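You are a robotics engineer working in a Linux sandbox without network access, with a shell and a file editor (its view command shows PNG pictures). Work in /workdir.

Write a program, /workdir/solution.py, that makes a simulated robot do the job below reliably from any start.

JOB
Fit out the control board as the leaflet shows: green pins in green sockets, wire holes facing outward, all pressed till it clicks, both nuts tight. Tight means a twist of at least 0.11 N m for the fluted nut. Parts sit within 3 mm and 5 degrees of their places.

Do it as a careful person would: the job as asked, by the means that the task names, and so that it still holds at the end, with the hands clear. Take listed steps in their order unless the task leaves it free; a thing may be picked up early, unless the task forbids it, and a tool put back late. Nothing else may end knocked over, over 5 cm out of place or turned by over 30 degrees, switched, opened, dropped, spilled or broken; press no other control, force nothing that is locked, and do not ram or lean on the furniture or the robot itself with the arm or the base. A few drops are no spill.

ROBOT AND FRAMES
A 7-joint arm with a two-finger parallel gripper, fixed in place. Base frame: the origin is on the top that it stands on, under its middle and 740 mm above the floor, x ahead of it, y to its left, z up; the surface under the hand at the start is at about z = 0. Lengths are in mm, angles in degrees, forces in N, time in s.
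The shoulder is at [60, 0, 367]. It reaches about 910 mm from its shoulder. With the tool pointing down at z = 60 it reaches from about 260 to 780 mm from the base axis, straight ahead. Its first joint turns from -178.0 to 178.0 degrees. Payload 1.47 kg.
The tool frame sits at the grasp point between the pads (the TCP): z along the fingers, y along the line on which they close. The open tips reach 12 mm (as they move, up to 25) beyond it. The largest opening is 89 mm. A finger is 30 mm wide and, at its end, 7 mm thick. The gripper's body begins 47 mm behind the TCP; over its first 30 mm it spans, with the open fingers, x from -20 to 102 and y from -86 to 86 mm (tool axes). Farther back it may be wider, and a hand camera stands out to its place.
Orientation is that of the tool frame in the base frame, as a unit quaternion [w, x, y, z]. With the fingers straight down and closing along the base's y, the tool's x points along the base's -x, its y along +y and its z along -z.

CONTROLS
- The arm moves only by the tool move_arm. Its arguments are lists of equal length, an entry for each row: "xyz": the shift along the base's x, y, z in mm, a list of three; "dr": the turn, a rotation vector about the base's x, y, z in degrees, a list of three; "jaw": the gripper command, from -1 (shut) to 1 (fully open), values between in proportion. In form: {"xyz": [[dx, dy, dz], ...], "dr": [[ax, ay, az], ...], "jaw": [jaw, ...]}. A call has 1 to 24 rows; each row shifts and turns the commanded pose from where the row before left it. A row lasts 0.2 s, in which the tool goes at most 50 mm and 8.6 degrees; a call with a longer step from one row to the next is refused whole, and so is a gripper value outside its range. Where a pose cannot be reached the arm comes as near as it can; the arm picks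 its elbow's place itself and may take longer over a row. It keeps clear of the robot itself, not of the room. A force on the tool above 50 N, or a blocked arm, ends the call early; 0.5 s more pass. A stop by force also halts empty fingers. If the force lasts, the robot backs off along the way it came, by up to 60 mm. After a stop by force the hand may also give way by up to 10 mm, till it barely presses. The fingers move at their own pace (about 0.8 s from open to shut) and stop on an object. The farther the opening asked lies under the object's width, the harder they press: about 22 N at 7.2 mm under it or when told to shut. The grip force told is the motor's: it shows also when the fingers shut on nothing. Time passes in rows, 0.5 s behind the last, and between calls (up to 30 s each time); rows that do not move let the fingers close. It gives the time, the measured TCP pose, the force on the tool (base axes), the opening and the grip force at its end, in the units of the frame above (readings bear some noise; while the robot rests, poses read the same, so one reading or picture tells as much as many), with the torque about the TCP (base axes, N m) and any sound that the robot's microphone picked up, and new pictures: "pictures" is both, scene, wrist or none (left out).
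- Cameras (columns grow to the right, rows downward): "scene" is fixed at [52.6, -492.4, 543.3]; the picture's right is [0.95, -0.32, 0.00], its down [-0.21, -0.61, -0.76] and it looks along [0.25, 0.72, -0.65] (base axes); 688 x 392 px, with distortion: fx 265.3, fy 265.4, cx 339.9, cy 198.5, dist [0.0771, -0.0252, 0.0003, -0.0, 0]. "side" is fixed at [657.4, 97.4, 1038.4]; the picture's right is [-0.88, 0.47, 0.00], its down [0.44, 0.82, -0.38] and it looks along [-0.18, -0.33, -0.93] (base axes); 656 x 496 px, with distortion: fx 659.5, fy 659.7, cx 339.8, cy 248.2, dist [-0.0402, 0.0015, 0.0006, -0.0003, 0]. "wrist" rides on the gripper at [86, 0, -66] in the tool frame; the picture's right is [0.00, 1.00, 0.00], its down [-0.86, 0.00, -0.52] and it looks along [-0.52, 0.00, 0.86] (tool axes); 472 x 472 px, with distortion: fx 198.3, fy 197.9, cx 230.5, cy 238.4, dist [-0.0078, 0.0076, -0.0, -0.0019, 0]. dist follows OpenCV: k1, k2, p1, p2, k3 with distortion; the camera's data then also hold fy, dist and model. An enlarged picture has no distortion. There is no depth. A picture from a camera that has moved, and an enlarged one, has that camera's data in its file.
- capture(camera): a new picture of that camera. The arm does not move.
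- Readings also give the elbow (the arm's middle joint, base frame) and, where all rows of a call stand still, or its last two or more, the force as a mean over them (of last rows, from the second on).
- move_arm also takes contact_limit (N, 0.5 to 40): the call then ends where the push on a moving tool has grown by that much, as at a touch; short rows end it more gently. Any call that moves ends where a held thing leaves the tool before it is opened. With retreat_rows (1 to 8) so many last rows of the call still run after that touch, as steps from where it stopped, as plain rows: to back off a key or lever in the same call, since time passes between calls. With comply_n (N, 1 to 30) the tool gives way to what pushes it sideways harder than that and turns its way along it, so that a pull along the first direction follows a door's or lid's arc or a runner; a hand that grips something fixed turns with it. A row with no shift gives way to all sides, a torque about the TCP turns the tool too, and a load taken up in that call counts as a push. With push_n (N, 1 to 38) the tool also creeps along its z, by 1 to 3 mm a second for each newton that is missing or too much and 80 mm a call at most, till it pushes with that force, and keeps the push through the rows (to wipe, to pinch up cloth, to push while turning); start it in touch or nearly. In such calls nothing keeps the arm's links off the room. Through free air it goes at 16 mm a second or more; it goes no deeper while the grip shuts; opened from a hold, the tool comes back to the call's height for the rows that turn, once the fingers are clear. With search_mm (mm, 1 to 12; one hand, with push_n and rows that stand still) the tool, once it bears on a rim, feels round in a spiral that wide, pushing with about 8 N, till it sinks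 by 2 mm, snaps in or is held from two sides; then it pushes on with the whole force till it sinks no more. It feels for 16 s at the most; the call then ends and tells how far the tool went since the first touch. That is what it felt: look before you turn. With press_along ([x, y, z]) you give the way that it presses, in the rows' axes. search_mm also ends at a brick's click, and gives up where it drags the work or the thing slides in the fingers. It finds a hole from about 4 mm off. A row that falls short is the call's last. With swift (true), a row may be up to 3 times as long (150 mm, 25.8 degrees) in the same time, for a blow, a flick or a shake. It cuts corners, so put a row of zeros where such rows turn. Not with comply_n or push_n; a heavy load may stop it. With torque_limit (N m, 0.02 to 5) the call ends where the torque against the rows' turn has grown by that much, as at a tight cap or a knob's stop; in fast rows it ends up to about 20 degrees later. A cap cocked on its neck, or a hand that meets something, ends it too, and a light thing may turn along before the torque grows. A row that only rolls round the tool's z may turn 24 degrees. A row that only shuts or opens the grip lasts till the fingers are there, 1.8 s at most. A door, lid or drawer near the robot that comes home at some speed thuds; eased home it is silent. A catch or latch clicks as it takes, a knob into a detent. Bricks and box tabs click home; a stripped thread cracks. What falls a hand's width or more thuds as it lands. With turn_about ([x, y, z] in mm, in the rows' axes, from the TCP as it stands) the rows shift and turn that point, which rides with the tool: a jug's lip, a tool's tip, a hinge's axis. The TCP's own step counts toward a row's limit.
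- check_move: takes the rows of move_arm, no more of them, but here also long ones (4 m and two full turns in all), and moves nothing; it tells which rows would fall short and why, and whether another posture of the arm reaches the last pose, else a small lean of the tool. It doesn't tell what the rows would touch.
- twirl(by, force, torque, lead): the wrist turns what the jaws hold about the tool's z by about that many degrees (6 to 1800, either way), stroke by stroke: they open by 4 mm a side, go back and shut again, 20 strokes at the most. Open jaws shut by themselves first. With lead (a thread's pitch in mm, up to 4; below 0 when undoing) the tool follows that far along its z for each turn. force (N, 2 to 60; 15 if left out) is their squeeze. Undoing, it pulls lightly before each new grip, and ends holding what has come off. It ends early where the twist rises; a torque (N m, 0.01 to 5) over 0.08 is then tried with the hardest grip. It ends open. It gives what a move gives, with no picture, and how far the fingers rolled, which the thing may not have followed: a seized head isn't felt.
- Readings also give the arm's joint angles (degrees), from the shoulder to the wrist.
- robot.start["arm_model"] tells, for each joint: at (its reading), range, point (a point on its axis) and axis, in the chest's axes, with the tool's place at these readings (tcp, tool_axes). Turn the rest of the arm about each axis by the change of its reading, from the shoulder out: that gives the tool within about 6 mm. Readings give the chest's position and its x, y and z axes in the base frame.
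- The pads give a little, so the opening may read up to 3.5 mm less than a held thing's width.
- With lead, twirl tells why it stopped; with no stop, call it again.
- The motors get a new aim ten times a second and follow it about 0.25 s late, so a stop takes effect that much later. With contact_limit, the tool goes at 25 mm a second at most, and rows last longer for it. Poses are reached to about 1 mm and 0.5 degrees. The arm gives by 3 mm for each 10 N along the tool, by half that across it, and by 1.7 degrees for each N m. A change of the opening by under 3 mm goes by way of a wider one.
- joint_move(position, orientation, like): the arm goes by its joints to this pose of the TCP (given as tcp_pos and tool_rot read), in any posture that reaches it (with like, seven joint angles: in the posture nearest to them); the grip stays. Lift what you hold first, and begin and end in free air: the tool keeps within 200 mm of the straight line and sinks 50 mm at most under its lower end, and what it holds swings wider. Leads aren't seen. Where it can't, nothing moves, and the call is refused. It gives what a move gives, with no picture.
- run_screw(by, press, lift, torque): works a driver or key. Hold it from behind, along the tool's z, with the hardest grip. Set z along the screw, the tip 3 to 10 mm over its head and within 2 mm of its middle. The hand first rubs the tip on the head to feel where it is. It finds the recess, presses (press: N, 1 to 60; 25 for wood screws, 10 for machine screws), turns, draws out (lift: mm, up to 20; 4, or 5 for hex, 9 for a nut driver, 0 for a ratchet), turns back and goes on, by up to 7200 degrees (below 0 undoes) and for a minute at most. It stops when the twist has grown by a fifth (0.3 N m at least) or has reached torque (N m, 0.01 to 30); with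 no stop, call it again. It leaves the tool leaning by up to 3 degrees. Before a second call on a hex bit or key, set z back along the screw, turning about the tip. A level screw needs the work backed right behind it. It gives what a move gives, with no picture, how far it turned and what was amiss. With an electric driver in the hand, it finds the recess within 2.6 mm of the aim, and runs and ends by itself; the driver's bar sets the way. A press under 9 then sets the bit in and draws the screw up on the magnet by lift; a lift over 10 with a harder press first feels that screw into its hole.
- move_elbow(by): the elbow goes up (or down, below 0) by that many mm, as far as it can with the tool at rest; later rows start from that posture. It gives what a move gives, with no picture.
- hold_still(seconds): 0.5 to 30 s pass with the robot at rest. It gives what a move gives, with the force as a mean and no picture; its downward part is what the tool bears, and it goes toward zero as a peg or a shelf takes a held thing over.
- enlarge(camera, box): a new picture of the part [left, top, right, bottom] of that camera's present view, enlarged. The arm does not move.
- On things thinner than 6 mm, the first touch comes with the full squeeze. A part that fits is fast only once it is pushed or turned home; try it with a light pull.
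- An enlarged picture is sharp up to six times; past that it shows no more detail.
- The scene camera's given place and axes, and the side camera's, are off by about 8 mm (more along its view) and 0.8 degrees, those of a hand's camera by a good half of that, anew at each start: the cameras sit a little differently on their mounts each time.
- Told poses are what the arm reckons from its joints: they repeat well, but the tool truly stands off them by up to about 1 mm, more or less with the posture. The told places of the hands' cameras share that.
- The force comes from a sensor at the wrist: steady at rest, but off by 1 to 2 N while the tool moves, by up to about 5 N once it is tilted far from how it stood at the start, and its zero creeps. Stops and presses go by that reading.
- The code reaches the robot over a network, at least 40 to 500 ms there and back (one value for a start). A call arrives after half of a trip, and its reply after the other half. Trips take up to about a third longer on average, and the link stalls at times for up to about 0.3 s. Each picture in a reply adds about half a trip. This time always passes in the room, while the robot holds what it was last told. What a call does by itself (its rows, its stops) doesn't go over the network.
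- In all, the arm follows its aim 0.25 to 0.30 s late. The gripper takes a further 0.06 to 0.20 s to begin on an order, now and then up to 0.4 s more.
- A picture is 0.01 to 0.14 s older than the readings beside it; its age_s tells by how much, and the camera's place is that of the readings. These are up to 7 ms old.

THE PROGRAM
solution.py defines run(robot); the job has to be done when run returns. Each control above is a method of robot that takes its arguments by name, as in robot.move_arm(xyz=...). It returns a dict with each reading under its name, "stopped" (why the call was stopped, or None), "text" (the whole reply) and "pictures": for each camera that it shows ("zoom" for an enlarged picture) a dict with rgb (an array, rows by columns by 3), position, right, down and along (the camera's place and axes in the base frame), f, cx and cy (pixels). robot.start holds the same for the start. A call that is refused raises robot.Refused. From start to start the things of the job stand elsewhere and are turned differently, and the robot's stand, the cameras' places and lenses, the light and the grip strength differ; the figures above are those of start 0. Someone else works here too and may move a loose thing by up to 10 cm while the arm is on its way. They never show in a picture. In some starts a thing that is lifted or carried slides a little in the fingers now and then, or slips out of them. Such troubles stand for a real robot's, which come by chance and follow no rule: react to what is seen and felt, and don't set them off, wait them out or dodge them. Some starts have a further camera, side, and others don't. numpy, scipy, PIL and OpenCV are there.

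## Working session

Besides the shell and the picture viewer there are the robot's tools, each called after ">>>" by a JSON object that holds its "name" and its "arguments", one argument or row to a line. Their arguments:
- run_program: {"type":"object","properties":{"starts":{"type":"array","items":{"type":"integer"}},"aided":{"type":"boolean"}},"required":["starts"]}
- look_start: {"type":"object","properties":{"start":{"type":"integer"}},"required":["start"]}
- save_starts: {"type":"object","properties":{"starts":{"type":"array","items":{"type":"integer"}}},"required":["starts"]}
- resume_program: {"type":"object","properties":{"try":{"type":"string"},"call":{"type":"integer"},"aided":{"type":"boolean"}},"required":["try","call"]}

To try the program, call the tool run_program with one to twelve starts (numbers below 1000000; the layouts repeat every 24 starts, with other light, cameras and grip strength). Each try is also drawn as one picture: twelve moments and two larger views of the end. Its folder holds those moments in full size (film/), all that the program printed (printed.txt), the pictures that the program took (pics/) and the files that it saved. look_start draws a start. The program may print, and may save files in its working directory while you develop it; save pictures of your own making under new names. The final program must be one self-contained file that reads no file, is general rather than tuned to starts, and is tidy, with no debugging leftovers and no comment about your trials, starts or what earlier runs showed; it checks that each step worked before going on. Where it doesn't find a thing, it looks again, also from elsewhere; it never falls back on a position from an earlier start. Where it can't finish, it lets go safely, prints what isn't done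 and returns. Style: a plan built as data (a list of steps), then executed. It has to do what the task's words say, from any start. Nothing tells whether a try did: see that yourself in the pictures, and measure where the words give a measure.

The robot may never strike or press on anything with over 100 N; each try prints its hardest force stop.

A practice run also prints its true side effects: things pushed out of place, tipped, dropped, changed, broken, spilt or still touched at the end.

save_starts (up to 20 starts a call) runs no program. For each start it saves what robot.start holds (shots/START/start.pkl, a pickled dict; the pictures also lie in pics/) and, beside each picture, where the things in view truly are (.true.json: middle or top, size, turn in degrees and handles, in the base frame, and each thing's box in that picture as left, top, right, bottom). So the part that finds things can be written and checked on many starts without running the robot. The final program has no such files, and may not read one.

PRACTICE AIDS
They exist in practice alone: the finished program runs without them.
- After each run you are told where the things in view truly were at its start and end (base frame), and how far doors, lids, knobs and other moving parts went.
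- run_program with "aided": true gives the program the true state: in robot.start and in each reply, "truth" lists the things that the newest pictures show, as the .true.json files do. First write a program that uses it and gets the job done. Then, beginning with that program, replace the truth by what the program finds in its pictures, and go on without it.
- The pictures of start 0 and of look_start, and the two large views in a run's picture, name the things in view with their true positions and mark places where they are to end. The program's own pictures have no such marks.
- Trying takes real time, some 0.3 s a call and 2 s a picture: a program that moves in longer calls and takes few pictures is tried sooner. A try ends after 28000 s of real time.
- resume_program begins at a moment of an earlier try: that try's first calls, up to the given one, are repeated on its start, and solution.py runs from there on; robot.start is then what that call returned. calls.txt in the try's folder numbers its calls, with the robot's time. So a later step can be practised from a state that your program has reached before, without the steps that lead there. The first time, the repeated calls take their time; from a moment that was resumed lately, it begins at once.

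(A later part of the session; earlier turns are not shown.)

```bash
cd /workdir && cat src/a_geom.py src/c_models.py src/e_arm.py
```

```text
"""Fits out the control board as its leaflet shows, guided by the hand camera.

Lengths are in mm, angles in degrees. A pose is a 4 x 4 matrix in the base frame.
"""
from collections import namedtuple
from copy import copy
from functools import cache
from itertools import product

import cv2
import numpy as np
from numpy.linalg import inv, norm
from scipy import ndimage
from scipy.optimize import least_squares
from scipy.spatial import ConvexHull, KDTree
from scipy.spatial.transform import Rotation

# ---------------------------------------------------------------- poses

UP = np.array([0.0, 0.0, 1.0])


def shift(x=0.0, y=0.0, z=0.0):
    pose = np.eye(4)
    pose[:3, 3] = x, y, z
    return pose


def turn(x=0.0, y=0.0, z=0.0):
    pose = np.eye(4)
    pose[:3, :3] = Rotation.from_rotvec([x, y, z], degrees=True).as_matrix()
    return pose


def motion(six):
    return shift(*six[:3]) @ turn(*six[3:])


def six_of(pose):
    return np.r_[pose[:3, 3], Rotation.from_matrix(pose[:3, :3]).as_rotvec(degrees=True)]


def apply(pose, points):
    return np.asarray(points, float) @ pose[:3, :3].T + pose[:3, 3]


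def turned_about(point, x=0.0, y=0.0, z=0.0):
    return shift(*point) @ turn(x, y, z) @ shift(*-np.asarray(point))


def heading(vector):
    return np.degrees(np.arctan2(vector[1], vector[0]))


def levelled(pose):
    return shift(*pose[:2, 3]) @ turn(z=heading(pose[:, 0]))


def angle_between(a, b):
    return np.degrees(np.arccos(np.clip(a @ b / norm(a) / norm(b), -1, 1)))


# ---------------------------------------------------------------- the kit
# Each part has its origin in the middle of its underside and the board's axes when fitted:
# x from the IN socket toward the radio, y toward the power supply.

PCB_TOP, SOCKET_TOP, POCKET_TOP, STUD_TOP = 15.6, 24.1, 24.6, 61.0
DRIVER_SOCKETS = [(x, -9) for x in (-54, -27, 0, 27, 54)]
TERMINAL_SOCKETS = [(x, -60) for x in (-74, -44, -14)]
FUSE_SOCKETS = [(x, -60) for x in (16, 40)]
RADIO_SOCKET = (70, -60)
STUDS = [(-80, -9), (80, -9)]
PIN_ROWS = (("green", -6.35), ("black", 6.35))


def board_body():
    solids = [slab("mint", 200, 180, 5, 0, 5.8), box("pcb", 0, -33, 183.6, 99.8, PCB_TOP - 1.6, PCB_TOP),
              box("mint", 0, 58.8, 169.2, 51.3, 5.8, 35.2), box("white", 0, 58.8, 169.2, 51.3, 35.2, 35.7)]
    for x, y in DRIVER_SOCKETS + [RADIO_SOCKET]:
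        solids.append(box("white", x, y, 22.6, 26.6, PCB_TOP, PCB_TOP + 0.02))
        solids += [box(colour, x + row, y, 4.95, 22.5, PCB_TOP, SOCKET_TOP) for colour, row in PIN_ROWS]
    for colour, (x, y) in zip(("green", "green", "orange"), TERMINAL_SOCKETS):
        solids.append(box(colour, x, y, 15.6, 11.6, PCB_TOP, POCKET_TOP, bore=box(colour, x, y, 11.3, 7.3, PCB_TOP, POCKET_TOP)))
    solids += [box("black", x, y, 6.6, 20.5, PCB_TOP, POCKET_TOP) for x, y in FUSE_SOCKETS]
    solids += [box("black", x, -39, width, 8, PCB_TOP, 16.9) for x, width in ((-60, 12), (-30, 8), (2, 14), (55, 10))]
    solids += [disc("white", x, 11, 5.9, 20.9, 21.4, 12) for x in (-40.5, -13.5, 13.5, 40.5)]
    solids += [disc("metal", x, y, 5, PCB_TOP, STUD_TOP, 8) for x, y in STUDS]
    solids += [disc("black", -23.05 + 6.63 * i, 45 + 10.4 * j, 4.7, 35.7, 35.72, 8) for i in range(16) for j in range(4)]
    return Body(solids)


def pin_headers():
    solids = []
    for colour, row in PIN_ROWS:
        solids += [box(colour, row, 0, 3.9, 20.2, 6.1, 8.6), box(colour, row, 0, 3.2, 20.4, 10.2, 10.26)]
        solids += [box("yellow", row, 2.54 * (k - 3.5), 0.8, 0.8, 0, 6.1) for k in range(8)]
    return solids


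def driver_body(colour):
    fins = [box(colour, 2.65 * k, 0, 0.95, 13.9, 12.3, 22) for k in (-1.5, -0.5, 0.5, 1.5)]
    return Body([box(colour, 0, 0, 16.7, 20.4, 8.6, 10.2), box(colour, 0, 0, 8.9, 13.9, 10.2, 12.3)] + fins + pin_headers())


def radio_body():
    aerial = [box("yellow", 0, y, 8, 0.75, 10.2, 10.25) for y in (6.3, 8.3, 10.3)]
    return Body([box("white", 0, 0, 16.6, 24.9, 8.6, 10.2), box("metal", 0, -3.3, 9, 15.1, 10.2, 13.4)] + aerial + pin_headers())


def terminal_body(colour):
    screws = [disc("metal", x, 1.5, 3.65, 23, 23.2, 12) for x in (-3.8, 3.8)]
    holes = [box("black", x, -5.95, 4.5, 0.2, 12, 18) for x in (-3.8, 3.8)]
    return Body([box(colour, 0, 0, 15.4, 11.9, 8, 23, bevel=0.6), box(colour, 0, 0, 10.4, 6.4, 0, 8)] + screws + holes)


def fuse_body(colour):
    return Body([box(colour, 0, 0, 5, 18.8, 6.7, 19, bevel=0.45)] + [box("metal", 0, y, 0.7, 5.3, 0, 6.7) for y in (-4.7, 4.7)])


def spacer_body():
    return Body([disc("yellow", 0, 0, 14, 0, 31.6, 24, bore=disc("yellow", 0, 0, 5.5, 0, 31.6, 16))])


def nut_body():
    flutes = [disc("black", 8.76 * np.cos(a), 8.76 * np.sin(a), 4, 0, 11, 10) for a in np.radians(np.arange(0, 360, 36))]
    ring = disc("yellow", 0, 0, 8.5, 11, 11.05, 16, bore=disc("yellow", 0, 0, 5.1, 11, 11.05, 16))
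    return Body([disc("black", 0, 0, 19, 0, 11), ring] + flutes)


def fan_body():
    return Body([slab("black", 40, 40, 3, 0, 10), disc("yellow", 0, 0, 18.5, 10, 10.1, 24)])


def bracket_body():
    solids = [slab("lime", 45.8, 45.8, 1, 0, 8, bore=disc("lime", 0, 0, 31.9, 0, 8, 24))]
    for side in (-1, 1):
        solids.append(box("lime", side * 54.5, 0, 69, 17.9, 0, 8, bore=disc("lime", side * 80, 0, 5.7, 0, 8, 12)))
        for other in (-1, 1):
            solids += [box("lime", side * 17.55, other * 21.55, 10.7, 2.7, 8, 13), box("lime", side * 21.55, other * 17.55, 2.7, 10.7, 8, 13)]
    return Body(solids)


# ---------------------------------------------------------------- the hand

FULL_OPENING = 89.0
TOOL_DOWN = turn(y=180)


def tip_reach(opening):
    """How far the fingertips stand out beyond the TCP."""
    return np.sqrt(55.0 ** 2 - (opening / 2 - 9.4) ** 2) - 30.0


def fingers_body(opening):
    def plate(width, corner, inner, outer, short):
        arc = np.radians(np.linspace(0, 90, 5))
        end = tip_reach(opening) - short
        outline = [(width / 2 - corner * (1 - np.cos(a)), end - corner * (1 - np.sin(a))) for a in arc] + [(width / 2, end - 38)]
        return [Solid("black", [(sx * x, side * (opening / 2 + y), z) for sx in (-1, 1) for y in (inner, outer) for x, z in outline])
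                for side in (-1, 1)]

    return Body(plate(30, 3, 0, 2, 1.4) + plate(32, 4, 2, 6.95, 0) + plate(16.3, 7, 6.95, 13.7, 7.8))


def hand_boxes(width, opening):
    """Boxes (low and high corner, tool frame) round the hand while its fingers go from an opening to a width."""
    tip, inner, outer = tip_reach(width), width / 2 + 1.2, opening / 2
    halves = [(13.2, inner, outer + 7, -14, tip), (14.8, inner, outer + 7, -14, tip - 1.2), (16, inner, outer + 7, -26, tip - 2.8),
              (8.2, inner, outer + 13.7, -26, tip - 7.8), (12, inner, outer + 20, -45, -10), (12, 0, outer + 36, -50, -24)]
    boxes = [[(-x, min(side * a, side * b), back), (x, max(side * a, side * b), front)]
             for x, a, b, back, front in halves for side in (-1, 1)]
    knuckle = 62 + 0.3 * opening
    boxes += [[(-12, -knuckle, -82), (12, knuckle, -38)], [(-29, -55, -85), (29, 55, -44)], [(-41, -56, -250), (41, 56, -80)],
              [(72, -17, -104), (113, 17, -60)], [(30, -13, -132), (100, 13, -82)], [(-60, -28, -126), (-30, 28, -79)]]
    return np.array(boxes, float)


# ---------------------------------------------------------------- the arm

def pose_of_reading(reading):
    w, x, y, z = reading["tool_rot"]
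    pose = shift(*reading["tcp_pos"])
    pose[:3, :3] = Rotation.from_quat([x, y, z, w]).as_matrix()
    return pose


def pose_of_camera(picture):
    pose = shift(*picture["position"])
    pose[:3, :3] = Rotation.from_matrix(np.c_[picture["right"], picture["down"], picture["along"]]).as_matrix()
    return pose


def jaw_for(opening):
    return float(np.clip(2 * opening / FULL_OPENING - 1, -1, 1))


class Kinematics:
    """The arm's joints, after the model that the robot gives of itself."""

    def __init__(self, start):
        model, chest = start["arm_model"], np.array(start["chest position"])
        self.at, self.range = np.array(model["at"]), np.array(model["range"])
        self.points, self.axes = np.array(model["point"]) + chest, np.array(model["axis"])
        self.tool = shift(*(model["tcp"] + chest))
        self.tool[:3, :3] = Rotation.from_matrix(np.transpose(model["tool_axes"])).as_matrix()
        self.foot = self.points[0] * [1, 1, 0]

    def forward(self, joints):
        """The tool's pose, and a point on each joint's axis and its direction."""
        turns = Rotation.from_rotvec(self.axes * (joints - self.at)[:, None], degrees=True).as_matrix()
        pose, points, axes = np.eye(4), [], []
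        for rotation, point, axis in zip(turns, self.points, self.axes):
            points.append(apply(pose, point))
            axes.append(pose[:3, :3] @ axis)
            pose[:3, 3] += pose[:3, :3] @ (point - rotation @ point)
            pose[:3, :3] = pose[:3, :3] @ rotation
        return pose @ self.tool, np.array(points), np.array(axes)

    def refine(self, goal, joints, margin=6.0):
        """Joint angles near the given ones that put the tool at the goal, or None."""
        low, high = self.range[:, 0] + margin, self.range[:, 1] - margin
        low[3] = 14.0
        for _ in range(40):
            pose, points, axes = self.forward(joints)
            error = np.r_[goal[:3, 3] - pose[:3, 3], 4 * six_of(goal @ inv(pose))[3:]]
            if norm(error) < 0.3:
                return joints
            slope = np.r_[np.radians(np.cross(axes, pose[:3, 3] - points)).T, 4 * axes.T]
            for _ in range(2):
                change = slope.T @ np.linalg.solve(slope @ slope.T + 0.02 * np.eye(6), error)
                slope = slope * ~((joints <= low) & (change < 0) | (joints >= high) & (change > 0))
            joints = np.clip(joints + change * min(1, 25 / max(np.abs(change).max(), 1e-9)), low, high)
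        return None

    def solve(self, goal):
        """An elbow-up posture for the goal, or None."""
        wrist = apply(goal, [0, 0, -247]) - self.foot
        if norm(wrist - self.points[0] * UP) > 730:
            return None
        swing = heading(wrist)
        bend = np.interp(norm(wrist[:2]), [200, 500, 720], [160, 120, 50])
        for roll, pitch in ((0, 45), (0, -45), (80, 45), (-80, 45)):
            joints = np.array([swing, (150 - bend) * 0.6 + 10, 0, bend, roll, pitch, 0.0])
            local = inv(self.forward(joints)[0]) @ goal
            joints[6] = np.clip(heading(local[:2, 0] + [local[1, 1], -local[0, 1]]), -165, 165)
            joints = self.refine(goal, joints)
            if joints is not None and abs(joints[2]) < 70 and joints[5] > -35:
                return joints
        return None


class Trouble(Exception):
    """Something went wrong in a step; it may be tried again."""


class Arm:
    """The arm and its gripper, with their latest readings."""

    def __init__(self, robot):
        self.robot, self.kinematics = robot, Kinematics(robot.start)
        self.jaw, self.clicked = jaw_for(robot.start["gripper_width"]), False
        self.note(robot.start)

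    def note(self, reading):
        self.reading, self.pose, self.opening = reading, pose_of_reading(reading), reading["gripper_width"]
        self.joints = np.array(reading["joint angles"])
        self.clicked |= any(sound in reading.get("heard", "") for sound in ("snap", "click"))
        return reading

    def rows(self, shifts, turns, **options):
        return self.note(self.robot.move_arm(xyz=np.array(shifts, float).tolist(), dr=np.array(turns, float).tolist(),
                                             jaw=[self.jaw] * len(shifts), **options))

    def wait(self, count=1, **options):
        return self.rows(np.zeros((count, 3)), np.zeros((count, 3)), **options)

    def grip(self, opening):
        self.jaw = jaw_for(opening)
        self.wait()

    def follow(self, poses, **options):
        """Goes through the poses, one in each row; tells why it was stopped, if it was."""
        steps = [np.r_[b[:3, 3] - a[:3, 3], six_of(b @ inv(a))[3:]] for a, b in zip([self.pose] + poses, poses)]
        for done in range(0, len(steps), 23):
            rows = np.array(steps[done:done + 23] + [np.zeros(6)])
            if self.rows(rows[:, :3], rows[:, 3:], **options)["stopped"]:
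                return self.reading["stopped"]
        return None

    def move(self, goal, pace=30.0, **options):
        """Goes straight to the goal at so many mm a row; tells why it was stopped, if it was."""
        way, spin = goal[:3, 3] - self.pose[:3, 3], six_of(goal @ inv(self.pose))[3:]
        parts = np.linspace(0, 1, int(max(norm(way) / pace, norm(spin) / 6)) + 2)[1:]
        return self.follow([shift(*part * way) @ turned_about(self.pose[:3, 3], *part * spin) @ self.pose for part in parts], **options)

    def twirl(self, angle, torque, lead):
        """Turns what is between the fingers, and leaves them open; True if the twist rose to the torque."""
        stopped = self.note(self.robot.twirl(by=angle, force=15, torque=torque, lead=lead))["stopped"]
        self.jaw = jaw_for(self.opening)
        if stopped and "torque asked for" not in stopped:
            raise Trouble(f"the turning was stopped: {stopped}")
        return bool(stopped)

    def swing(self, joints, goal):
        """Goes by the joints, or else leads the tool along the way that it would take by them."""
        x, y, z, w = Rotation.from_matrix(goal[:3, :3]).as_quat()
        try:
            self.note(self.robot.joint_move(position=goal[:3, 3].tolist(), orientation=[w, x, y, z], like=joints.tolist()))
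            stopped = self.reading["stopped"] or self.wait()["stopped"]
        except self.robot.Refused:
            postures = np.linspace(self.joints, joints, int(np.abs(joints - self.joints).sum() / 6) + 3)[1:]
            stopped = self.follow([self.kinematics.forward(posture)[0] for posture in postures])
        if stopped or norm((goal - self.pose)[:3, 3]) > 10:
            raise Trouble(f"the arm did not get there: {stopped}")
```

```bash
cd /workdir && cat src/f_eye.py src/g_kinds.py src/h_room.py
```

```text
# ---------------------------------------------------------------- the hand camera

BOARD = board_body()


class Eye:
    """The hand camera, with the error of its mount as far as that has been measured."""

    def __init__(self, robot, arm):
        self.robot, self.arm, self.lens = robot, arm, robot.start["pictures"]["wrist"]
        self.mount, self.error, self.bench = inv(arm.pose) @ pose_of_camera(self.lens), np.eye(4), BENCH
        self.width = len(self.lens["rgb"])

    def camera(self, tool):
        return tool @ self.mount @ self.error

    def enlarge(self, centre, half):
        half = np.clip(half, self.width / 12, self.width / 2 - 1)
        centre = np.clip(centre, half, self.width - half)
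        reply = self.robot.enlarge(camera="wrist", box=np.r_[centre - half, centre + half].tolist())
        picture = reply["pictures"]["zoom"]
        self.arm.pose = pose_of_camera(picture) @ inv(self.mount)
        return View(picture, pose_of_camera(picture) @ self.error, self.bench)

    def whole_view(self):
        return self.enlarge(np.full(2, self.width / 2), self.width)

    def hand_mask(self, view):
        mask = np.zeros(view.size[::-1], np.uint8)
        for low, high in hand_boxes(self.arm.opening - 4, self.arm.opening + 4)[:-4]:
            corners = view.project(apply(self.arm.pose, list(product(*zip(low, high)))))
            cv2.fillConvexPoly(mask, cv2.convexHull(corners.astype(np.int32)), 1)
        return cv2.dilate(mask, np.ones((15, 15))) > 0

    def look(self, point, radius):
        """An enlarged picture of what lies within a radius of a point."""
        x, y, depth = apply(inv(self.camera(self.arm.pose)), point)
        scale = self.lens["f"] / max(depth, 20.0)
        return self.enlarge(np.array([self.lens["cx"] + scale * x, self.lens["cy"] + scale * y]), scale * radius)


def solve_mount(sightings, board):
    """The camera's error and the board's pose that best explain sightings of the board and of the fingers.

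    A sighting holds the camera as told, the camera as used, the body, its fit, and its pose if that is known.
    """
    def misfits(unknowns):
        terms = [unknowns / [6, 6, 8, 0.6, 0.6, 0.6, 30, 30, 0.7, 0.1, 0.1, 10]]
        for told, used, body, fit, known in sightings:
            due = used @ inv(told @ motion(unknowns[:6])) @ (board @ motion(unknowns[6:]) if known is None else known)
            misfit = np.r_[apply(due, body.middle) - apply(fit.pose, body.middle), six_of(due @ inv(fit.pose))[3:]]
            play = np.repeat([0.35, 0.08] if known is None else [0.15, 0.2], 3)
            spread = inv(fit.information + 1e-6 * np.eye(6)) + np.diag(play ** 2)
            terms.append(np.linalg.solve(np.linalg.cholesky(spread), misfit))
        return np.concatenate(terms)

    best = least_squares(misfits, np.zeros(12), loss="soft_l1").x
    return motion(best[:6]), board @ motion(best[6:])


# ---------------------------------------------------------------- kinds of part, and how they can be held

BENCH_TOP = 0.5
FINGER_PLAY = 7.0
SIDE_STEPS = np.arange(-20.0, 21.0)

# Two opposite faces: the turn of their normal from the part's y, their distance and their extent,
# the slope of the normal, and the steps in which the hand's pitch about it is tried.
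Pinch = namedtuple("Pinch", "angle width breadth bottom top slope stride", defaults=[0, 15])
# The deepest useful pose of the tool in the part's frame, the face's square millimetres in the tool's
# x and z, and the room that the part itself leaves the hand.
Grip = namedtuple("Grip", "tool width boxes face room")


def room_ahead(tool, boxes, points, floor, steps=SIDE_STEPS, behind=0.0):
    """How far the hand may go along its z (below 0: must draw back), for each step along its x.

    points: x, y, z and the margin to keep from each. behind: so much of the way there must be free too.
    """
    up = tool[2, :3]
    height = (np.where(up > 0, boxes[:, 0], boxes[:, 1]) @ up).min() + tool[2, 3] - floor
    room = (height + steps * up[0]) / max(-up[2], 0.05)
    local = np.c_[apply(inv(tool), points[:, :3]), points[:, 3]]
    x, y, z, margin = local[(np.abs(local[:, :3] - [25, 0, -160]) < [130, 115, 205]).all(1)].T
    for low, high in boxes:
        near = (y + margin > low[1]) & (y - margin < high[1]) & (z + margin > low[2] - behind) & (z - margin < high[2])
        if near.any():
            inside = np.abs(x[near, None] - steps - (low[0] + high[0]) / 2) < (high[0] - low[0]) / 2 + margin[near, None]
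            room = np.minimum(room, np.where(inside, (z - margin - high[2])[near, None], np.inf).min(0))
    return room


def with_margin(points, margin):
    return np.c_[points, np.full(len(points), margin)]


def grips_at(body, pinch):
    across, along = np.arange(0.5 - pinch.breadth / 2, pinch.breadth / 2), np.arange(pinch.top - 0.5, pinch.bottom, -1)
    frame = shift(z=along.mean()) @ turn(z=pinch.angle) @ turn(x=pinch.slope)
    face = apply(frame, [(x, 0, z) for x in across for z in along - along.mean()])
    boxes, grips = hand_boxes(pinch.width, pinch.width + FINGER_PLAY), []
    for pitch in range(-180, 180, pinch.stride):
        tool = frame @ turn(y=pitch) @ TOOL_DOWN
        depths = apply(inv(tool), face)[:, 2]
        tool = tool @ shift(z=min(depths.max() + 4, depths.min() + 18) - tip_reach(pinch.width))
        room = room_ahead(tool, boxes, with_margin(body.outline, 0.7), -1e6)
        grips.append(Grip(tool, pinch.width, boxes, apply(inv(tool), face)[:, ::2], np.minimum(room, 0)))
    return grips


def resting_poses(body, symmetries):
    """The different ways in which a body can lie on the bench, the most upright first."""
    weight = np.average(body.centres, axis=0, weights=[solid.volume for solid in body.solids])
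    planes = np.unique(ConvexHull(body.points).equations.round(4) + 0.0, axis=0)
    normals, heights = planes[:, :3], -(planes[:, :3] @ weight + planes[:, 3])
    nudged = [normals @ turn(*nudge)[:3, :3] for nudge in np.r_[6 * np.eye(3), -6 * np.eye(3)]]
    steady = np.all([(tilted @ normals.T / heights).argmax(1) == np.arange(len(planes)) for tilted in nudged], axis=0)
    downs = []
    for down in sorted(normals[steady], key=lambda n: (n[2], -abs(n[0]))):
        if all(angle_between(down, alike[:3, :3] @ other) > 17 for other in downs for alike in symmetries):
            downs.append(down)
    poses = []
    for down in downs:
        pose = turn(y=180 - angle_between(down, UP)) @ turn(z=-heading(down))
        poses.append(shift(*-apply(pose, weight)[:2], BENCH_TOP - apply(pose, body.points)[:, 2].min()) @ pose)
    return poses


class Kind:
    """A kind of part.

    folds: how often a turn repeats it. lean: how far the hand may lean when fitting it. firm: the mm² that
    the pads should hold then. perches: it is too flat to be taken firmly from the bench, and is first laid on a terminal block.
    """

    def __init__(self, name, body, colours, pinches, folds=1, lean=30, two_ended=False, firm=26, perches=False):
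        self.name, self.body, self.colours, self.lean = name, body, [COLOUR_NAMES.index(c) for c in colours], lean
        self.firm, self.perches = firm, perches
        self.symmetries = [turn(z=360 * k / folds) for k in range(folds)]
        angles = sorted({(360 * k // folds + half) % 360 for k in range(folds) for half in (0, 180)})
        self.grips = [g for pinch in pinches for a in angles for g in grips_at(body, pinch._replace(angle=pinch.angle + a))]
        if two_ended:
            self.symmetries += [alike @ turned_about(body.middle, y=180) for alike in self.symmetries]
        self.rests = resting_poses(body, self.symmetries)

    def grips_like(self, key):
        return {k for k, grip in enumerate(self.grips) if np.trace(grip.tool[:3, :3].T @ self.grips[key].tool[:3, :3]) > 2.9}


DRIVER_PINCHES = [Pinch(0, 13.9, 9, 10.2, 22), Pinch(90, 8.9, 14, 10.2, 22), Pinch(0, 20.4, 16, 8.2, 10.2), Pinch(90, 16.7, 20, 8.2, 10.2)]
TERMINAL_PINCHES = [Pinch(0, 11.9, 14, 8.5, 22.5), Pinch(90, 15.4, 11, 8.5, 22.5)]
FUSE_PINCHES = [Pinch(0, 18.8, 5, 7, 19, stride=10), Pinch(0, 19, 5, 5, 14, slope=90)] + [Pinch(0, 25, 5, 6, 13, slope=a) for a in (-48, 48)]
AXIS_DRIVER = Kind("axis driver", driver_body("purple"), ["purple"], DRIVER_PINCHES)
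EXTRUDER_DRIVER = Kind("extruder driver", driver_body("red"), ["red"], DRIVER_PINCHES)
GREEN_TERMINAL = Kind("green terminal block", terminal_body("green"), ["green"], TERMINAL_PINCHES)
ORANGE_TERMINAL = Kind("orange terminal block", terminal_body("orange"), ["orange"], TERMINAL_PINCHES)
BLUE_FUSE = Kind("blue fuse", fuse_body("blue"), ["blue"], FUSE_PINCHES, folds=2, firm=40, perches=True)
RED_FUSE = Kind("red fuse", fuse_body("red"), ["red"], FUSE_PINCHES, folds=2, firm=40, perches=True)
RADIO = Kind("radio module", radio_body(), ["white", "metal"], [Pinch(0, 24.9, 16, 8.2, 10.2), Pinch(90, 16.6, 20, 7.2, 10.2)])
SPACER = Kind("spacer", spacer_body(), ["yellow"], [Pinch(0, 14, 5, 0, 31.6)], folds=12, two_ended=True)
BRACKET = Kind("fan bracket", bracket_body(), ["lime"], [Pinch(0, 45.8, 20, 0, 8)], folds=2, lean=15)
NUT = Kind("fluted nut", nut_body(), ["black"], [Pinch(0, 20.7, 6, 0, 11)], folds=10, lean=0)
FAN = Kind("fan", fan_body(), ["black", "yellow"], [Pinch(0, 40, 20, 0, 10)], folds=4, lean=15)


# ---------------------------------------------------------------- what stands on the bench, and ways past it

LIFT, DRAW_BACK = 20.0, 70.0
LEAST_AREA = 11


def is_within(body, pose, points, margin):
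    local = apply(inv(pose), points)
    return ((local > body.low - margin) & (local < body.high + margin)).all(1)


class Thing:
    """A loose part, its pose, and the grips that have failed on it as it lies."""

    def __init__(self, kind, pose):
        self.kind, self.pose, self.barred = kind, pose, frozenset()

    def middle(self):
        return apply(self.pose, self.kind.body.middle)


class Room:
    """All that is known to take up space: the board, the parts, tall furniture and low clutter."""

    def __init__(self, kinematics):
        self.kinematics, self.board, self.loose, self.fitted = kinematics, None, [], []
        self.clutter, self.bare = np.zeros((0, 3)), np.zeros((0, 3))
        self.set_tall(np.zeros((0, 3)))

    def set_tall(self, points):
        column = [apply(turn(z=a), [55, 0, z]) + self.kinematics.foot for a in range(0, 360, 20) for z in range(120, 440, 20)]
        self.tall = np.r_[points, column]
        self.tall_tree = KDTree(self.tall)

    def is_on_board(self, thing):
        return is_within(BOARD, self.board, [thing.middle() * [1, 1, 0]], 3)[0]

    def move_board(self, pose):
        for thing in filter(self.is_on_board, self.loose):
            thing.pose = pose @ inv(self.board) @ thing.pose
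        self.board = pose

    def board_scene(self):
        return [] if self.board is None else [(BOARD, self.board)] + [(kind.body, self.board @ seat) for kind, seat in self.fitted]

    def scene(self, without=None):
        return self.board_scene() + [(thing.kind.body, thing.pose) for thing in self.loose if thing is not without]

    def obstacles(self, without=None):
        fixed = [with_margin(apply(pose, body.outline), 0.8) for body, pose in self.board_scene()]
        loose = [with_margin(apply(t.pose, t.kind.body.outline), 2.5) for t in self.loose if t is not without]
        return np.concatenate(fixed + loose + [with_margin(self.clutter, 1.5), with_margin(self.tall, 11)])

    def spare_spots(self, without=None):
        """A few roomy places within easy reach, where a part can be set down."""
        reach = norm((self.bare - self.kinematics.foot)[:, :2], axis=1)
        places = self.bare[(reach > 380) & (reach < 590)]
        if not len(places):
            return []
        space = KDTree(self.obstacles(without)[:, :2]).query(places[:, :2])[0]
        merit = np.minimum(space, 90) - 0.05 * norm(places - self.board[:3, 3], axis=1)
        spots = []
        for k in np.argsort(-merit):
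            if space[k] > 35 and len(spots) < 3 and all(norm(places[k] - spot) > 70 for spot in spots):
                spots.append(places[k] * [1, 1, 0])
        return spots

    def arm_is_clear(self, joints):
        points = self.kinematics.forward(joints)[1]
        links = np.concatenate([np.linspace(points[a], points[b], 8) for a, b in ((3, 4), (5, 6))])
        return links[:, 2].min() > 75 and self.tall_tree.query(links)[0].min() > 68

    def posture(self, *tools):
        """Joint angles for the last pose, if the arm reaches all of them in turn and stays clear."""
        joints = None
        for tool in tools:
            joints = self.kinematics.solve(tool) if joints is None else self.kinematics.refine(tool, joints)
            if joints is None or not self.arm_is_clear(joints):
                return None
        return joints

    def way_is_clear(self, start, end, boxes, points, extra):
        """Whether hand and arm stay clear while the joints turn evenly; midway by an extra margin."""
        ends = np.array([self.kinematics.forward(joints)[0][:3, 3] for joints in (start, end)])
        for joints in np.linspace(start, end, int(np.abs(end - start).max() / 3) + 3)[1:-1]:
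            tool = self.kinematics.forward(joints)[0]
            margin = min(extra, 0.2 * norm(ends - tool[:3, 3], axis=1).min()) - 0.5
            if room_ahead(tool, boxes, points + [0, 0, 0, margin], 15, np.zeros(1))[0] < 0 or not self.arm_is_clear(joints):
                return False
        return True


def hover_over(tool):
    return shift(z=LIFT) @ tool @ shift(z=-DRAW_BACK)


class Stand:
    """A pose that a part has or is to have, with the cost of each grip that is possible there."""

    def __init__(self, kind, pose, floor, lean, points, foot, onward=None):
        self.kind, self.pose, self.floor, self.onward, self.rooms = kind, pose, floor, onward, {}
        self.points = points[norm(points[:, :3] - pose[:3, 3], axis=1) < 420]
        tools = pose @ np.array([grip.tool for grip in kind.grips])
        leans = np.degrees(np.arccos(np.clip(-tools[:, 2, 2], -1, 1)))
        outward = (pose[:3, 3] - foot)[:2] / norm((pose[:3, 3] - foot)[:2])
        costs = 0.6 * (leans / 30) ** 2 + 0.15 * (1 + tools[:, :2, 1] @ [outward[1], -outward[0]])
        self.costs = {k: costs[k] for k in np.flatnonzero((leans < lean + 4) & (np.abs(tools[:, 2, 1]) < 0.3))}

    def room(self, k):
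        if k not in self.rooms:
            grip = self.kind.grips[k]
            self.rooms[k] = room_ahead(self.pose @ grip.tool, grip.boxes, self.points, self.floor + 0.6, behind=DRAW_BACK)
        return self.rooms[k]


# Carrying a part from where it is to a goal: the tool's pose in the part's frame, and the area held.
Carry = namedtuple("Carry", "cost key tool width area goal")


def firmest_hold(grip, room):
    """The step along x and the depth at which the pads hold most of the face, and that area."""
    pad_end = np.maximum(room, -40) + tip_reach(grip.width) - 1.4
    inside = np.minimum(15 - np.abs(grip.face[:, :1] - SIDE_STEPS), pad_end - grip.face[:, 1:])
    areas = np.clip(inside + 0.5, 0, 1).sum(0)
    best = (areas * (1 - 0.004 * np.abs(SIDE_STEPS))).argmax()
    return grip.tool @ shift(SIDE_STEPS[best], 0, room[best]), areas[best]


class Planner:
    """Chooses how to take a part to its seat with the pads on so many mm²: in one go, or setting it down on the way."""

    def __init__(self, room, thing, seat, firm):
        self.room, self.kind, self.barred, self.firm = room, thing.kind, thing.barred, firm
        self.points, self.spots, self.stages = room.obstacles(thing), room.spare_spots(thing), {}
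        self.start = self.stand(thing.pose)
        self.seats = [self.stand(room.board @ seat @ alike, self.kind.lean) for alike in self.kind.symmetries]

    def stand(self, pose, lean=70, onward=None):
        floor = min(apply(pose, self.kind.body.points)[:, 2].min(), self.room.board[2, 3] + PCB_TOP)
        return Stand(self.kind, pose, floor, lean, self.points, self.room.kinematics.foot, onward)

    def best_carry(self, start, goals, least):
        pairs = sorted((cost + goal.costs[k], n, k) for n, goal in enumerate(goals) for k, cost in start.costs.items() if k in goal.costs)
        best, limit, hopeless = None, np.inf, set(self.barred if start is self.start else ())
        for cost, n, k in pairs:
            grip, goal = self.kind.grips[k], goals[n]
            if cost + 25 / len(grip.face) >= limit or k in hopeless:
                continue
            room = np.minimum(grip.room, start.room(k))
            if firmest_hold(grip, room)[1] < least:
                hopeless.add(k)
                continue
            tool, area = firmest_hold(grip, np.minimum(room, goal.room(k)))
            if area < least or cost + 25 / area >= limit:
                continue
            if not self.reaches(start.pose @ tool):
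                hopeless.add(k)
            elif self.reaches(goal.pose @ tool) and (goal.onward is None or goal.onward(goal)):
                best = Carry(cost + 25 / area, k, tool, grip.width, area, goal)
                limit = best.cost - 0.1
        return best

    def reaches(self, tool):
        return self.room.posture(shift(z=-3) @ tool, hover_over(tool)) is not None

    def stage(self, level):
        """Stands on the terminal blocks (level 0), or at the spare spots in one way of lying each.

        Each tells whether the part gets on from there by way of lower levels.
        """
        if level not in self.stages:
            perches = [self.room.board @ seat @ shift(z=kind.body.high[2] - BENCH_TOP) for kind, seat in self.room.fitted
                       if self.kind.perches and kind in (GREEN_TERMINAL, ORANGE_TERMINAL)]
            places = [shift(*spot) for spot in self.spots] if level else perches
            onward = cache(lambda stand: self.next_carry(stand, level) is not None)
            self.stages[level] = [self.stand(place @ turn(z=yaw) @ self.kind.rests[max(level - 1, 0)], onward=onward)
                                  for place in places for yaw in range(0, 360, 30 if level else 90)]
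        return self.stages[level]

    def next_carry(self, start, levels):
        carry = self.best_carry(start, self.seats, self.firm)
        for level in range(levels):
            carry = carry or self.best_carry(start, self.stage(level), LEAST_AREA)
        return carry

    def first_carry(self):
        down = self.start.pose[2, :3]
        gaps = [min(angle_between(down, alike[:3, :3] @ rest[2, :3]) for alike in self.kind.symmetries) for rest in self.kind.rests]
        return self.next_carry(self.start, int(np.argmin(gaps)) + 2)
```

```bash
cd /workdir && cat src/j_hand.py src/k_fit.py src/l_plan.py
```

```text
# ---------------------------------------------------------------- picking up and setting down

SQUEEZE = 8.0
AT_REST, ASKEW = [3, 3, 0.02, 0.05, 0.05, 4], [3, 3, 3, 8, 8, 4]


class Hold:
    """A part in the fingers: its pose in the tool frame, as first taken and as it is now."""

    def __init__(self, thing, width, pose, marks):
        self.thing, self.body, self.width, self.marks = thing, thing.kind.body, width, marks
        self.taken, self.pose = pose, pose

    def tool_for(self, pose):
        return pose @ inv(self.pose)


def farthest_shift(body, before, after):
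    return norm(apply(before, body.points) - apply(after, body.points), axis=1).max()


class Hand:
    """Takes parts from the bench and moves them about, by sight and touch."""

    def __init__(self, robot):
        self.arm = Arm(robot)
        self.eye, self.room = Eye(robot, self.arm), Room(self.arm.kinematics)
        self.scout, self.hold, self.lost = Scout(self.arm, self.eye, self.room), None, []

    def scene(self, without=None):
        return [(fingers_body(self.arm.opening), self.arm.pose)] + self.room.scene(without)

    def look_at(self, body, pose, margin=5):
        return self.eye.look(apply(pose, body.middle), 1.15 * body.radius + margin)

    def has_room(self, tool, width, opening):
        """Whether the hand can get to a pose along its own axis without touching anything."""
        points = self.room.obstacles() - [0, 0, 0, 0.8]
        return (room_ahead(tool, hand_boxes(width, opening), points, 0, np.zeros(1), DRAW_BACK)[0] > -1
                and self.room.posture(tool, hover_over(tool)) is not None)

    def hover(self, tool):
        joints = self.room.posture(tool, hover_over(tool))
        if joints is None:
            raise Trouble("the place is out of reach")
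        self.scout.travel(hover_over(tool), joints, self.hold and apply(self.hold.pose, self.hold.body.points))

    def feel_way(self, goal, tries=1):
        """Goes to a goal close by and stops at any touch; further tries work against the play of the joints."""
        for _ in range(tries):
            if self.arm.move(goal, pace=5, contact_limit=4):
                raise Trouble(f"the hand was stopped: {self.arm.reading['stopped']}")
            if norm((goal - self.arm.pose)[:2, 3]) < 0.5:
                break

    def lower(self, height, force):
        """Goes down gently to a height of the TCP; True if it met that force on the way."""
        return self.arm.move(shift(z=height - self.arm.pose[2, 3]) @ self.arm.pose, pace=0.8, contact_limit=force) is not None

    def draw_back(self):
        away = hover_over(self.arm.pose)
        if not self.arm.move(self.arm.pose @ shift(z=-25), pace=5, contact_limit=8):
            self.arm.move(away)

    def check_board(self, point, radius, slack):
        room, hold = self.room, self.hold
        view = self.eye.look(point, radius)
        others = self.scene()[:1] + room.scene()[1:] + ([(hold.body, self.arm.pose @ hold.pose)] if hold else [])
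        sighting = sight(BOARD, levelled(room.board), view, [2, 2, 1, 0.15, 0.15, 0.7], others, slack)
        if sighting.quality < 0.35 or sighting.agreement < 0.3:
            raise Trouble("the board is not where it was seen")
        room.move_board(sighting.pose)

    def look_again(self, thing, slack):
        """Brings the pose of a loose part up to date; with much slack it may also have tilted, turned or toppled."""
        kind, body = thing.kind, thing.kind.body
        view, others = self.look_at(body, thing.pose, 2 * slack), self.scene(thing)
        best = sight(body, thing.pose, view, AT_REST, others, slack)
        if slack > 3:
            rests = kind.rests[:1] if best.quality > 0.6 else kind.rests
            rival = search(body, rests, view, thing.middle(), 2 * slack, others)
            best = rival if rival.merit() > best.merit() + 0.08 else best
            rival = sight(body, best.pose, view, ASKEW, others)
            best = rival if rival.merit() > best.merit() + 0.12 else best
        if best.quality < 0.6 and not best.is_convincing():
            self.room.loose.remove(thing)
            self.lost.append(thing)
            raise Trouble(f"the {kind.name} is not where it was expected")
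        thing.pose = best.pose

    def pick_up(self, thing, carry):
        """Takes a part with the planned grip; False if it lies otherwise than the plan assumed."""
        arm, body, planned, barred = self.arm, thing.kind.body, thing.pose, thing.barred
        thing.barred = barred | thing.kind.grips_like(carry.key)
        self.hover(planned @ carry.tool)
        arm.grip(carry.width + FINGER_PLAY)
        if self.room.is_on_board(thing):
            self.check_board(thing.middle(), 70, 5)
        self.look_again(thing, 4)
        if farthest_shift(body, planned, thing.pose) > 3 + 0.05 * body.radius:
            thing.barred = barred
            return False
        self.feel_way(thing.pose @ carry.tool @ shift(z=-28))
        self.look_again(thing, 2)
        self.close_on(thing, carry)
        thing.barred = barred
        lifted = hover_over(arm.pose)
        if arm.move(shift(z=LIFT) @ arm.pose, pace=5, contact_limit=8) or arm.move(lifted, pace=15) or not self.is_holding():
            raise Trouble(f"the {thing.kind.name} did not come up with the hand")
        return True

    def close_on(self, thing, carry):
        arm, body = self.arm, thing.kind.body
        goal, bottom = thing.pose @ carry.tool, apply(thing.pose, body.points)[:, 2].min()
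        line_of_sight = self.eye.camera(arm.pose)[:3, 3] - thing.middle()
        self.feel_way(shift(z=3) @ goal, tries=3)
        on_bench = bottom < 2 and apply(goal, fingers_body(carry.width).points)[:, 2].min() < bottom + 1.5
        if self.lower(goal[2, 3] - (2.5 if on_bench else 0), 2.5):
            if arm.pose[2, 3] > goal[2, 3] + 2.5:
                raise Trouble("the fingers were stopped short of the part")
            if on_bench:
                higher = apply(arm.pose, fingers_body(arm.opening).points)[:, 2].min() - bottom
                felt = shift(*line_of_sight * higher / line_of_sight[2])
                thing.pose, goal = felt @ thing.pose, felt @ goal
            arm.move(shift(z=0.2 + tip_reach(carry.width) - tip_reach(arm.opening)) @ arm.pose)
        arm.grip(carry.width - SQUEEZE)
        if not -3.5 < arm.opening - carry.width < 2:
            arm.grip(carry.width + FINGER_PLAY)
            raise Trouble(f"the fingers did not close on the {thing.kind.name} as planned")
        view, others = self.look_at(body, thing.pose), self.scene(thing)
        centred = carry.tool @ motion(six_of(inv(goal) @ arm.pose) * [1, 0, 1, 0, 1, 0])
        standing = sight(body, arm.pose @ inv(centred), view, [1.5, 1.5, 0.03, 0.1, 0.1, 1.5], others, 1.5)
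        marks = edge_marks(body, standing.pose, view, fingers_body(arm.opening), arm.pose)
        self.room.loose.remove(thing)
        self.hold = Hold(thing, arm.opening, inv(arm.pose) @ standing.pose, marks)

    def is_holding(self):
        return self.hold is not None and self.arm.opening > self.hold.width - 0.75 * SQUEEZE

    def check_hold(self):
        """Looks how the part sits in the fingers; True if it has slid, and then the hold is brought up to date."""
        arm, hold = self.arm, self.hold
        if not self.is_holding():
            raise Trouble(f"the {hold.thing.kind.name} has slipped out of the fingers")
        view = self.look_at(hold.body, arm.pose @ hold.taken)
        if len(hold.marks.points) > 20:
            slide, gain = slide_of(hold.marks, view, arm.pose)
            hold.pose = slide @ hold.taken if gain > 0.1 else hold.taken
        return farthest_shift(hold.body, hold.taken, hold.pose) > 1

    def give_up_hold(self, pose):
        thing, self.hold = self.hold.thing, None
        thing.pose, thing.barred = pose, frozenset()
        self.room.loose.append(thing)

    def let_go(self, pose):
        self.arm.grip(self.hold.width + FINGER_PLAY)
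        self.give_up_hold(pose)
        self.draw_back()

    def set_down(self, pose):
        hold = self.hold
        self.hover(pose @ inv(hold.taken))
        if self.room.is_on_board(Thing(hold.thing.kind, pose)):
            board = self.room.board
            self.check_board(pose[:3, 3], 70, 5)
            pose = self.room.board @ inv(board) @ pose
        follow = self.check_hold() and self.has_room(hold.tool_for(pose), hold.width, hold.width + FINGER_PLAY)
        goal = pose @ inv(hold.pose if follow else hold.taken)
        self.feel_way(shift(z=LIFT) @ goal)
        self.feel_way(shift(z=8) @ goal)
        self.lower(goal[2, 3] - 3, 2.5)
        self.let_go(pose)
        self.look_again(hold.thing, 4)


# ---------------------------------------------------------------- fitting parts

# seat: the part's pose on the board. rise: how far above that it first meets its socket or stud.
Step = namedtuple("Step", "name kind seat rise finish")
TIGHT, THREAD_PITCH, STROKE = 0.15, 0.8, 160
TRIES = 8


class Fitter(Hand):
    """Carries out the steps of the plan, and tries again where one goes wrong."""

    def line_up(self, step, seat):
        """Brings the held part to just above its place; gives the height of the TCP when it is home."""
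        hold, room = self.hold, self.room
        self.hover(hold.tool_for(room.board @ seat))
        for gap, slack in ((7, 5), (2, 2)):
            if self.check_hold() and not self.has_room(hold.tool_for(room.board @ seat), hold.width, hold.width + FINGER_PLAY):
                raise Trouble("the part has slid too far in the fingers")
            self.check_board((room.board @ seat)[:3, 3] + step.rise * UP, max(55, hold.body.radius + 10), slack)
            self.feel_way(hold.tool_for(room.board @ shift(z=step.rise + gap) @ seat), tries=1 if gap > 2 else 4)
        return hold.tool_for(room.board @ seat)[2, 3]

    def height_left(self, step, seat):
        """How far the held part still is above its seat; it must stand straight over it."""
        if self.arm.clicked:
            return 0.0
        self.check_hold()
        offset = six_of(inv(self.room.board @ seat) @ self.arm.pose @ self.hold.pose)
        if norm(offset[:2]) > 5 or norm(offset[3:5]) > 10:
            raise Trouble("the part has been pushed askew")
        return max(offset[2], 0.0)

    def start_in(self, step, seat, force):
        """Lowers the held part into its socket or onto its stud and lets go; feels round if it lands on the rim."""
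        arm = self.arm
        home = self.line_up(step, seat)
        arm.clicked = False
        self.lower(home - 5, force)
        left = self.height_left(step, seat)
        if left > step.rise - 2:
            arm.wait(4, push_n=force, search_mm=3, press_along=[0, 0, -1])
            if not arm.clicked:
                self.lower(home - 5, force / 2)
            left = self.height_left(step, seat)
        if left > step.rise - 2:
            raise Trouble("the part found no way in")
        self.let_go(self.room.board @ shift(z=left) @ seat)

    def slip_on(self, step, seat):
        self.start_in(step, seat, 5)

    def click_in(self, step, seat):
        thing = self.hold.thing
        self.start_in(step, seat, 9)
        if not self.arm.clicked:
            self.press_home(step, thing)

    def press_home(self, step, thing):
        """Presses on the part's top with the fingertips."""
        arm, body = self.arm, step.kind.body
        opening = max(0.0, 2 * body.high[:2].min() - 16)
        thing.pose = self.room.board @ step.seat
        top = thing.pose @ shift(z=body.high[2] + tip_reach(opening))
        tools = [top @ turn(z=yaw) @ TOOL_DOWN for yaw in (0, 180, 25, -25, 155, -155)]
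        tool = next((tool for tool in tools if self.has_room(shift(z=3) @ tool, opening, opening)), None)
        if tool is None:
            raise Trouble("there is no room to press the part")
        arm.grip(opening)
        self.hover(tool)
        self.check_board(thing.pose[:3, 3], 55, 3)
        tool = self.room.board @ step.seat @ inv(thing.pose) @ tool
        self.feel_way(shift(z=step.rise + 3) @ tool, tries=3)
        self.lower(tool[2, 3] - 7, 14)
        proud = arm.pose[2, 3] - tool[2, 3]
        self.draw_back()
        if not arm.clicked and abs(proud) > 1:
            raise Trouble("the part did not click home")

    def with_turning_room(self, step):
        """The nut's seat, turned so that the hand has room for whole strokes from there."""
        hold, board = self.hold, self.room.board
        seats = [step.seat @ turn(z=yaw) for yaw in range(0, 360, 15)]
        for seat in sorted(seats, key=lambda seat: norm(six_of(inv(self.arm.pose) @ hold.tool_for(board @ seat))[3:])):
            sweep = [hold.tool_for(board @ shift(z=2) @ seat @ turn(z=-yaw)) for yaw in range(-10, STROKE + 20, 20)]
            if self.room.posture(*sweep) is not None and all(self.has_room(tool, hold.width, hold.width + 12) for tool in sweep):
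                return seat
        raise Trouble("there is no room to turn the nut")

    def screw_on(self, step, _):
        arm, hold = self.arm, self.hold
        home = self.line_up(step, self.with_turning_room(step))
        self.lower(home, 3)
        seat, start = self.room.board @ step.seat, arm.pose
        if not self.is_holding():
            raise Trouble("the nut has slipped out of the fingers")
        arm.rows(np.zeros((20, 3)), [[0, 0, -STROKE / 20]] * 20, push_n=4, turn_about=((seat - start)[:3, 3] * [1, 1, 0]).tolist())
        arm.grip(hold.width + 10)
        self.give_up_hold(shift(z=step.rise) @ seat)
        for _ in range(4):
            self.feel_way(shift(*seat[:2, 3], arm.pose[2, 3]) @ turn(z=heading(start[:, 1]) - 90) @ turn(y=180), tries=3)
            if arm.twirl(900, TIGHT, THREAD_PITCH):
                break
        else:
            raise Trouble("the nut did not get tight")
        self.draw_back()

    def check_fitted(self, step, thing):
        room, body = self.room, step.kind.body
        thing.pose = room.board @ step.seat
        self.check_board(thing.pose[:3, 3], max(55, body.radius + 10), 3)
        thing.pose = room.board @ step.seat
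        view, others = self.look_at(body, thing.pose), self.scene(thing)
        turns = (0, 12, 24) if step.kind is NUT else (0,)
        best = max((sight(body, thing.pose @ turn(z=yaw), view, [0.3, 0.3, 2, 1, 1, 3], others) for yaw in turns), key=Sighting.merit)
        if best.merit() < 0.35 or best.pose[2, 3] - thing.pose[2, 3] > 2.5:
            raise Trouble("the part is not seen in its place")
        room.loose.remove(thing)
        room.fitted.append((step.kind, step.seat))

    def choose(self, step):
        """The part to take for a step, and how; one that lies on the board comes first."""
        room = self.room
        things = [thing for thing in room.loose if thing.kind is step.kind]
        things = list(filter(room.is_on_board, things)) or things
        things.sort(key=lambda thing: abs(norm(thing.middle() - self.arm.kinematics.foot) - 500))
        for firm, thing in product((step.kind.firm, 0.6 * step.kind.firm), things):
            carry = Planner(room, thing, step.seat, firm).first_carry()
            if carry:
                return thing, carry
        for thing in things:
            thing.barred = frozenset()
        if not things:
            self.lost.append(Thing(step.kind, room.board))
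        raise Trouble(f"no {step.kind.name} was found that can be taken")

    def attempt(self, step):
        for _ in range(8):
            thing, carry = self.choose(step)
            if not self.pick_up(thing, carry):
                continue
            if carry.goal.onward:
                self.set_down(carry.goal.pose)
            else:
                step.finish(self, step, inv(self.room.board) @ carry.goal.pose)
                return self.check_fitted(step, thing)
        raise Trouble("the part could not be brought into a fit grip")

    def free_hand(self):
        """Gets the hand clear and empty; what it still holds goes back to where it lay, or to a spare spot."""
        arm, hold = self.arm, self.hold
        if self.is_holding():
            if arm.move(shift(z=max(0.0, 135 - arm.pose[2, 3])) @ arm.pose, pace=5, contact_limit=8) and self.is_holding():
                return self.let_go(arm.pose @ hold.pose)
        if self.is_holding():
            origin, foot = hold.thing.pose, self.arm.kinematics.foot
            spots = self.room.spare_spots()
            if spots:
                swing = heading(spots[0] - foot) - heading(origin[:3, 3] - foot)
                hold.thing.pose = shift(*(spots[0] - origin[:3, 3])[:2]) @ turned_about(origin[:3, 3], z=swing) @ origin
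            return self.set_down(origin)
        if hold:
            self.lost.append(Thing(hold.thing.kind, arm.pose @ hold.pose))
            self.hold = None
        if arm.pose[2, 3] < 120:
            self.draw_back()

    def recover(self):
        self.free_hand()
        self.scout.follow_board()
        while self.lost:
            thing = self.lost.pop()
            self.scout.seek(thing.kind, thing.middle() * [1, 1, 0])

    def carry_out(self, step):
        for tried in range(TRIES):
            try:
                if tried:
                    self.recover()
                return self.attempt(step)
            except Trouble as trouble:
                print(f"{step.name}: {trouble}")
        raise Trouble(f"{step.name} failed {TRIES} times")

    def withdraw(self):
        for _ in range(3):
            try:
                self.free_hand()
                return self.scout.travel(self.scout.station(self.scout.bearing, False))
            except Trouble as trouble:
                print(f"withdrawing: {trouble}")


# ---------------------------------------------------------------- the plan

def module(name, kind, socket):
    return Step(name, kind, shift(*socket, SOCKET_TOP - 6.1), 6.1, Fitter.click_in)


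def plug(name, kind, socket, depth):
    return Step(name, kind, shift(*socket, POCKET_TOP - depth), depth, Fitter.click_in)


def on_studs(name, kind, place, height, finish):
    return Step(name, kind, shift(*place, height), STUD_TOP - height, finish)


BRACKET_MIDDLE, SPACER_TOP = np.mean(STUDS, axis=0), PCB_TOP + 31.8
BRACKET_TOP = SPACER_TOP + 8
PLAN = [
    module("driver in X", AXIS_DRIVER, DRIVER_SOCKETS[0]),
    module("driver in Y", AXIS_DRIVER, DRIVER_SOCKETS[1]),
    module("driver in Z", AXIS_DRIVER, DRIVER_SOCKETS[2]),
    module("driver in E0", EXTRUDER_DRIVER, DRIVER_SOCKETS[3]),
    module("driver in E1", EXTRUDER_DRIVER, DRIVER_SOCKETS[4]),
    plug("terminal block in IN", GREEN_TERMINAL, TERMINAL_SOCKETS[0], 8),
    plug("terminal block in BED", GREEN_TERMINAL, TERMINAL_SOCKETS[1], 8),
    plug("terminal block in HOT", ORANGE_TERMINAL, TERMINAL_SOCKETS[2], 8),
    plug("fuse in 15A", BLUE_FUSE, FUSE_SOCKETS[0], 6.7),
    plug("fuse in 10A", RED_FUSE, FUSE_SOCKETS[1], 6.7),
    module("radio module", RADIO, RADIO_SOCKET),
    on_studs("first spacer", SPACER, STUDS[0], PCB_TOP, Fitter.slip_on),
    on_studs("second spacer", SPACER, STUDS[1], PCB_TOP, Fitter.slip_on),
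    on_studs("fan bracket", BRACKET, BRACKET_MIDDLE, SPACER_TOP, Fitter.slip_on),
    on_studs("first nut", NUT, STUDS[0], BRACKET_TOP, Fitter.screw_on),
    on_studs("second nut", NUT, STUDS[1], BRACKET_TOP, Fitter.screw_on),
    Step("fan", FAN, shift(*BRACKET_MIDDLE, BRACKET_TOP), 5, Fitter.click_in),
]


def run(robot):
    fitter, done = Fitter(robot), 0
    try:
        fitter.scout.survey([step.kind for step in PLAN])
        for step in PLAN:
            fitter.carry_out(step)
            done += 1
    except Trouble as trouble:
        print(f"Stopped: {trouble}.")
    fitter.withdraw()
    print("Not done: " + ", ".join(step.name for step in PLAN[done:]) if PLAN[done:] else "The board is fitted out.")
```

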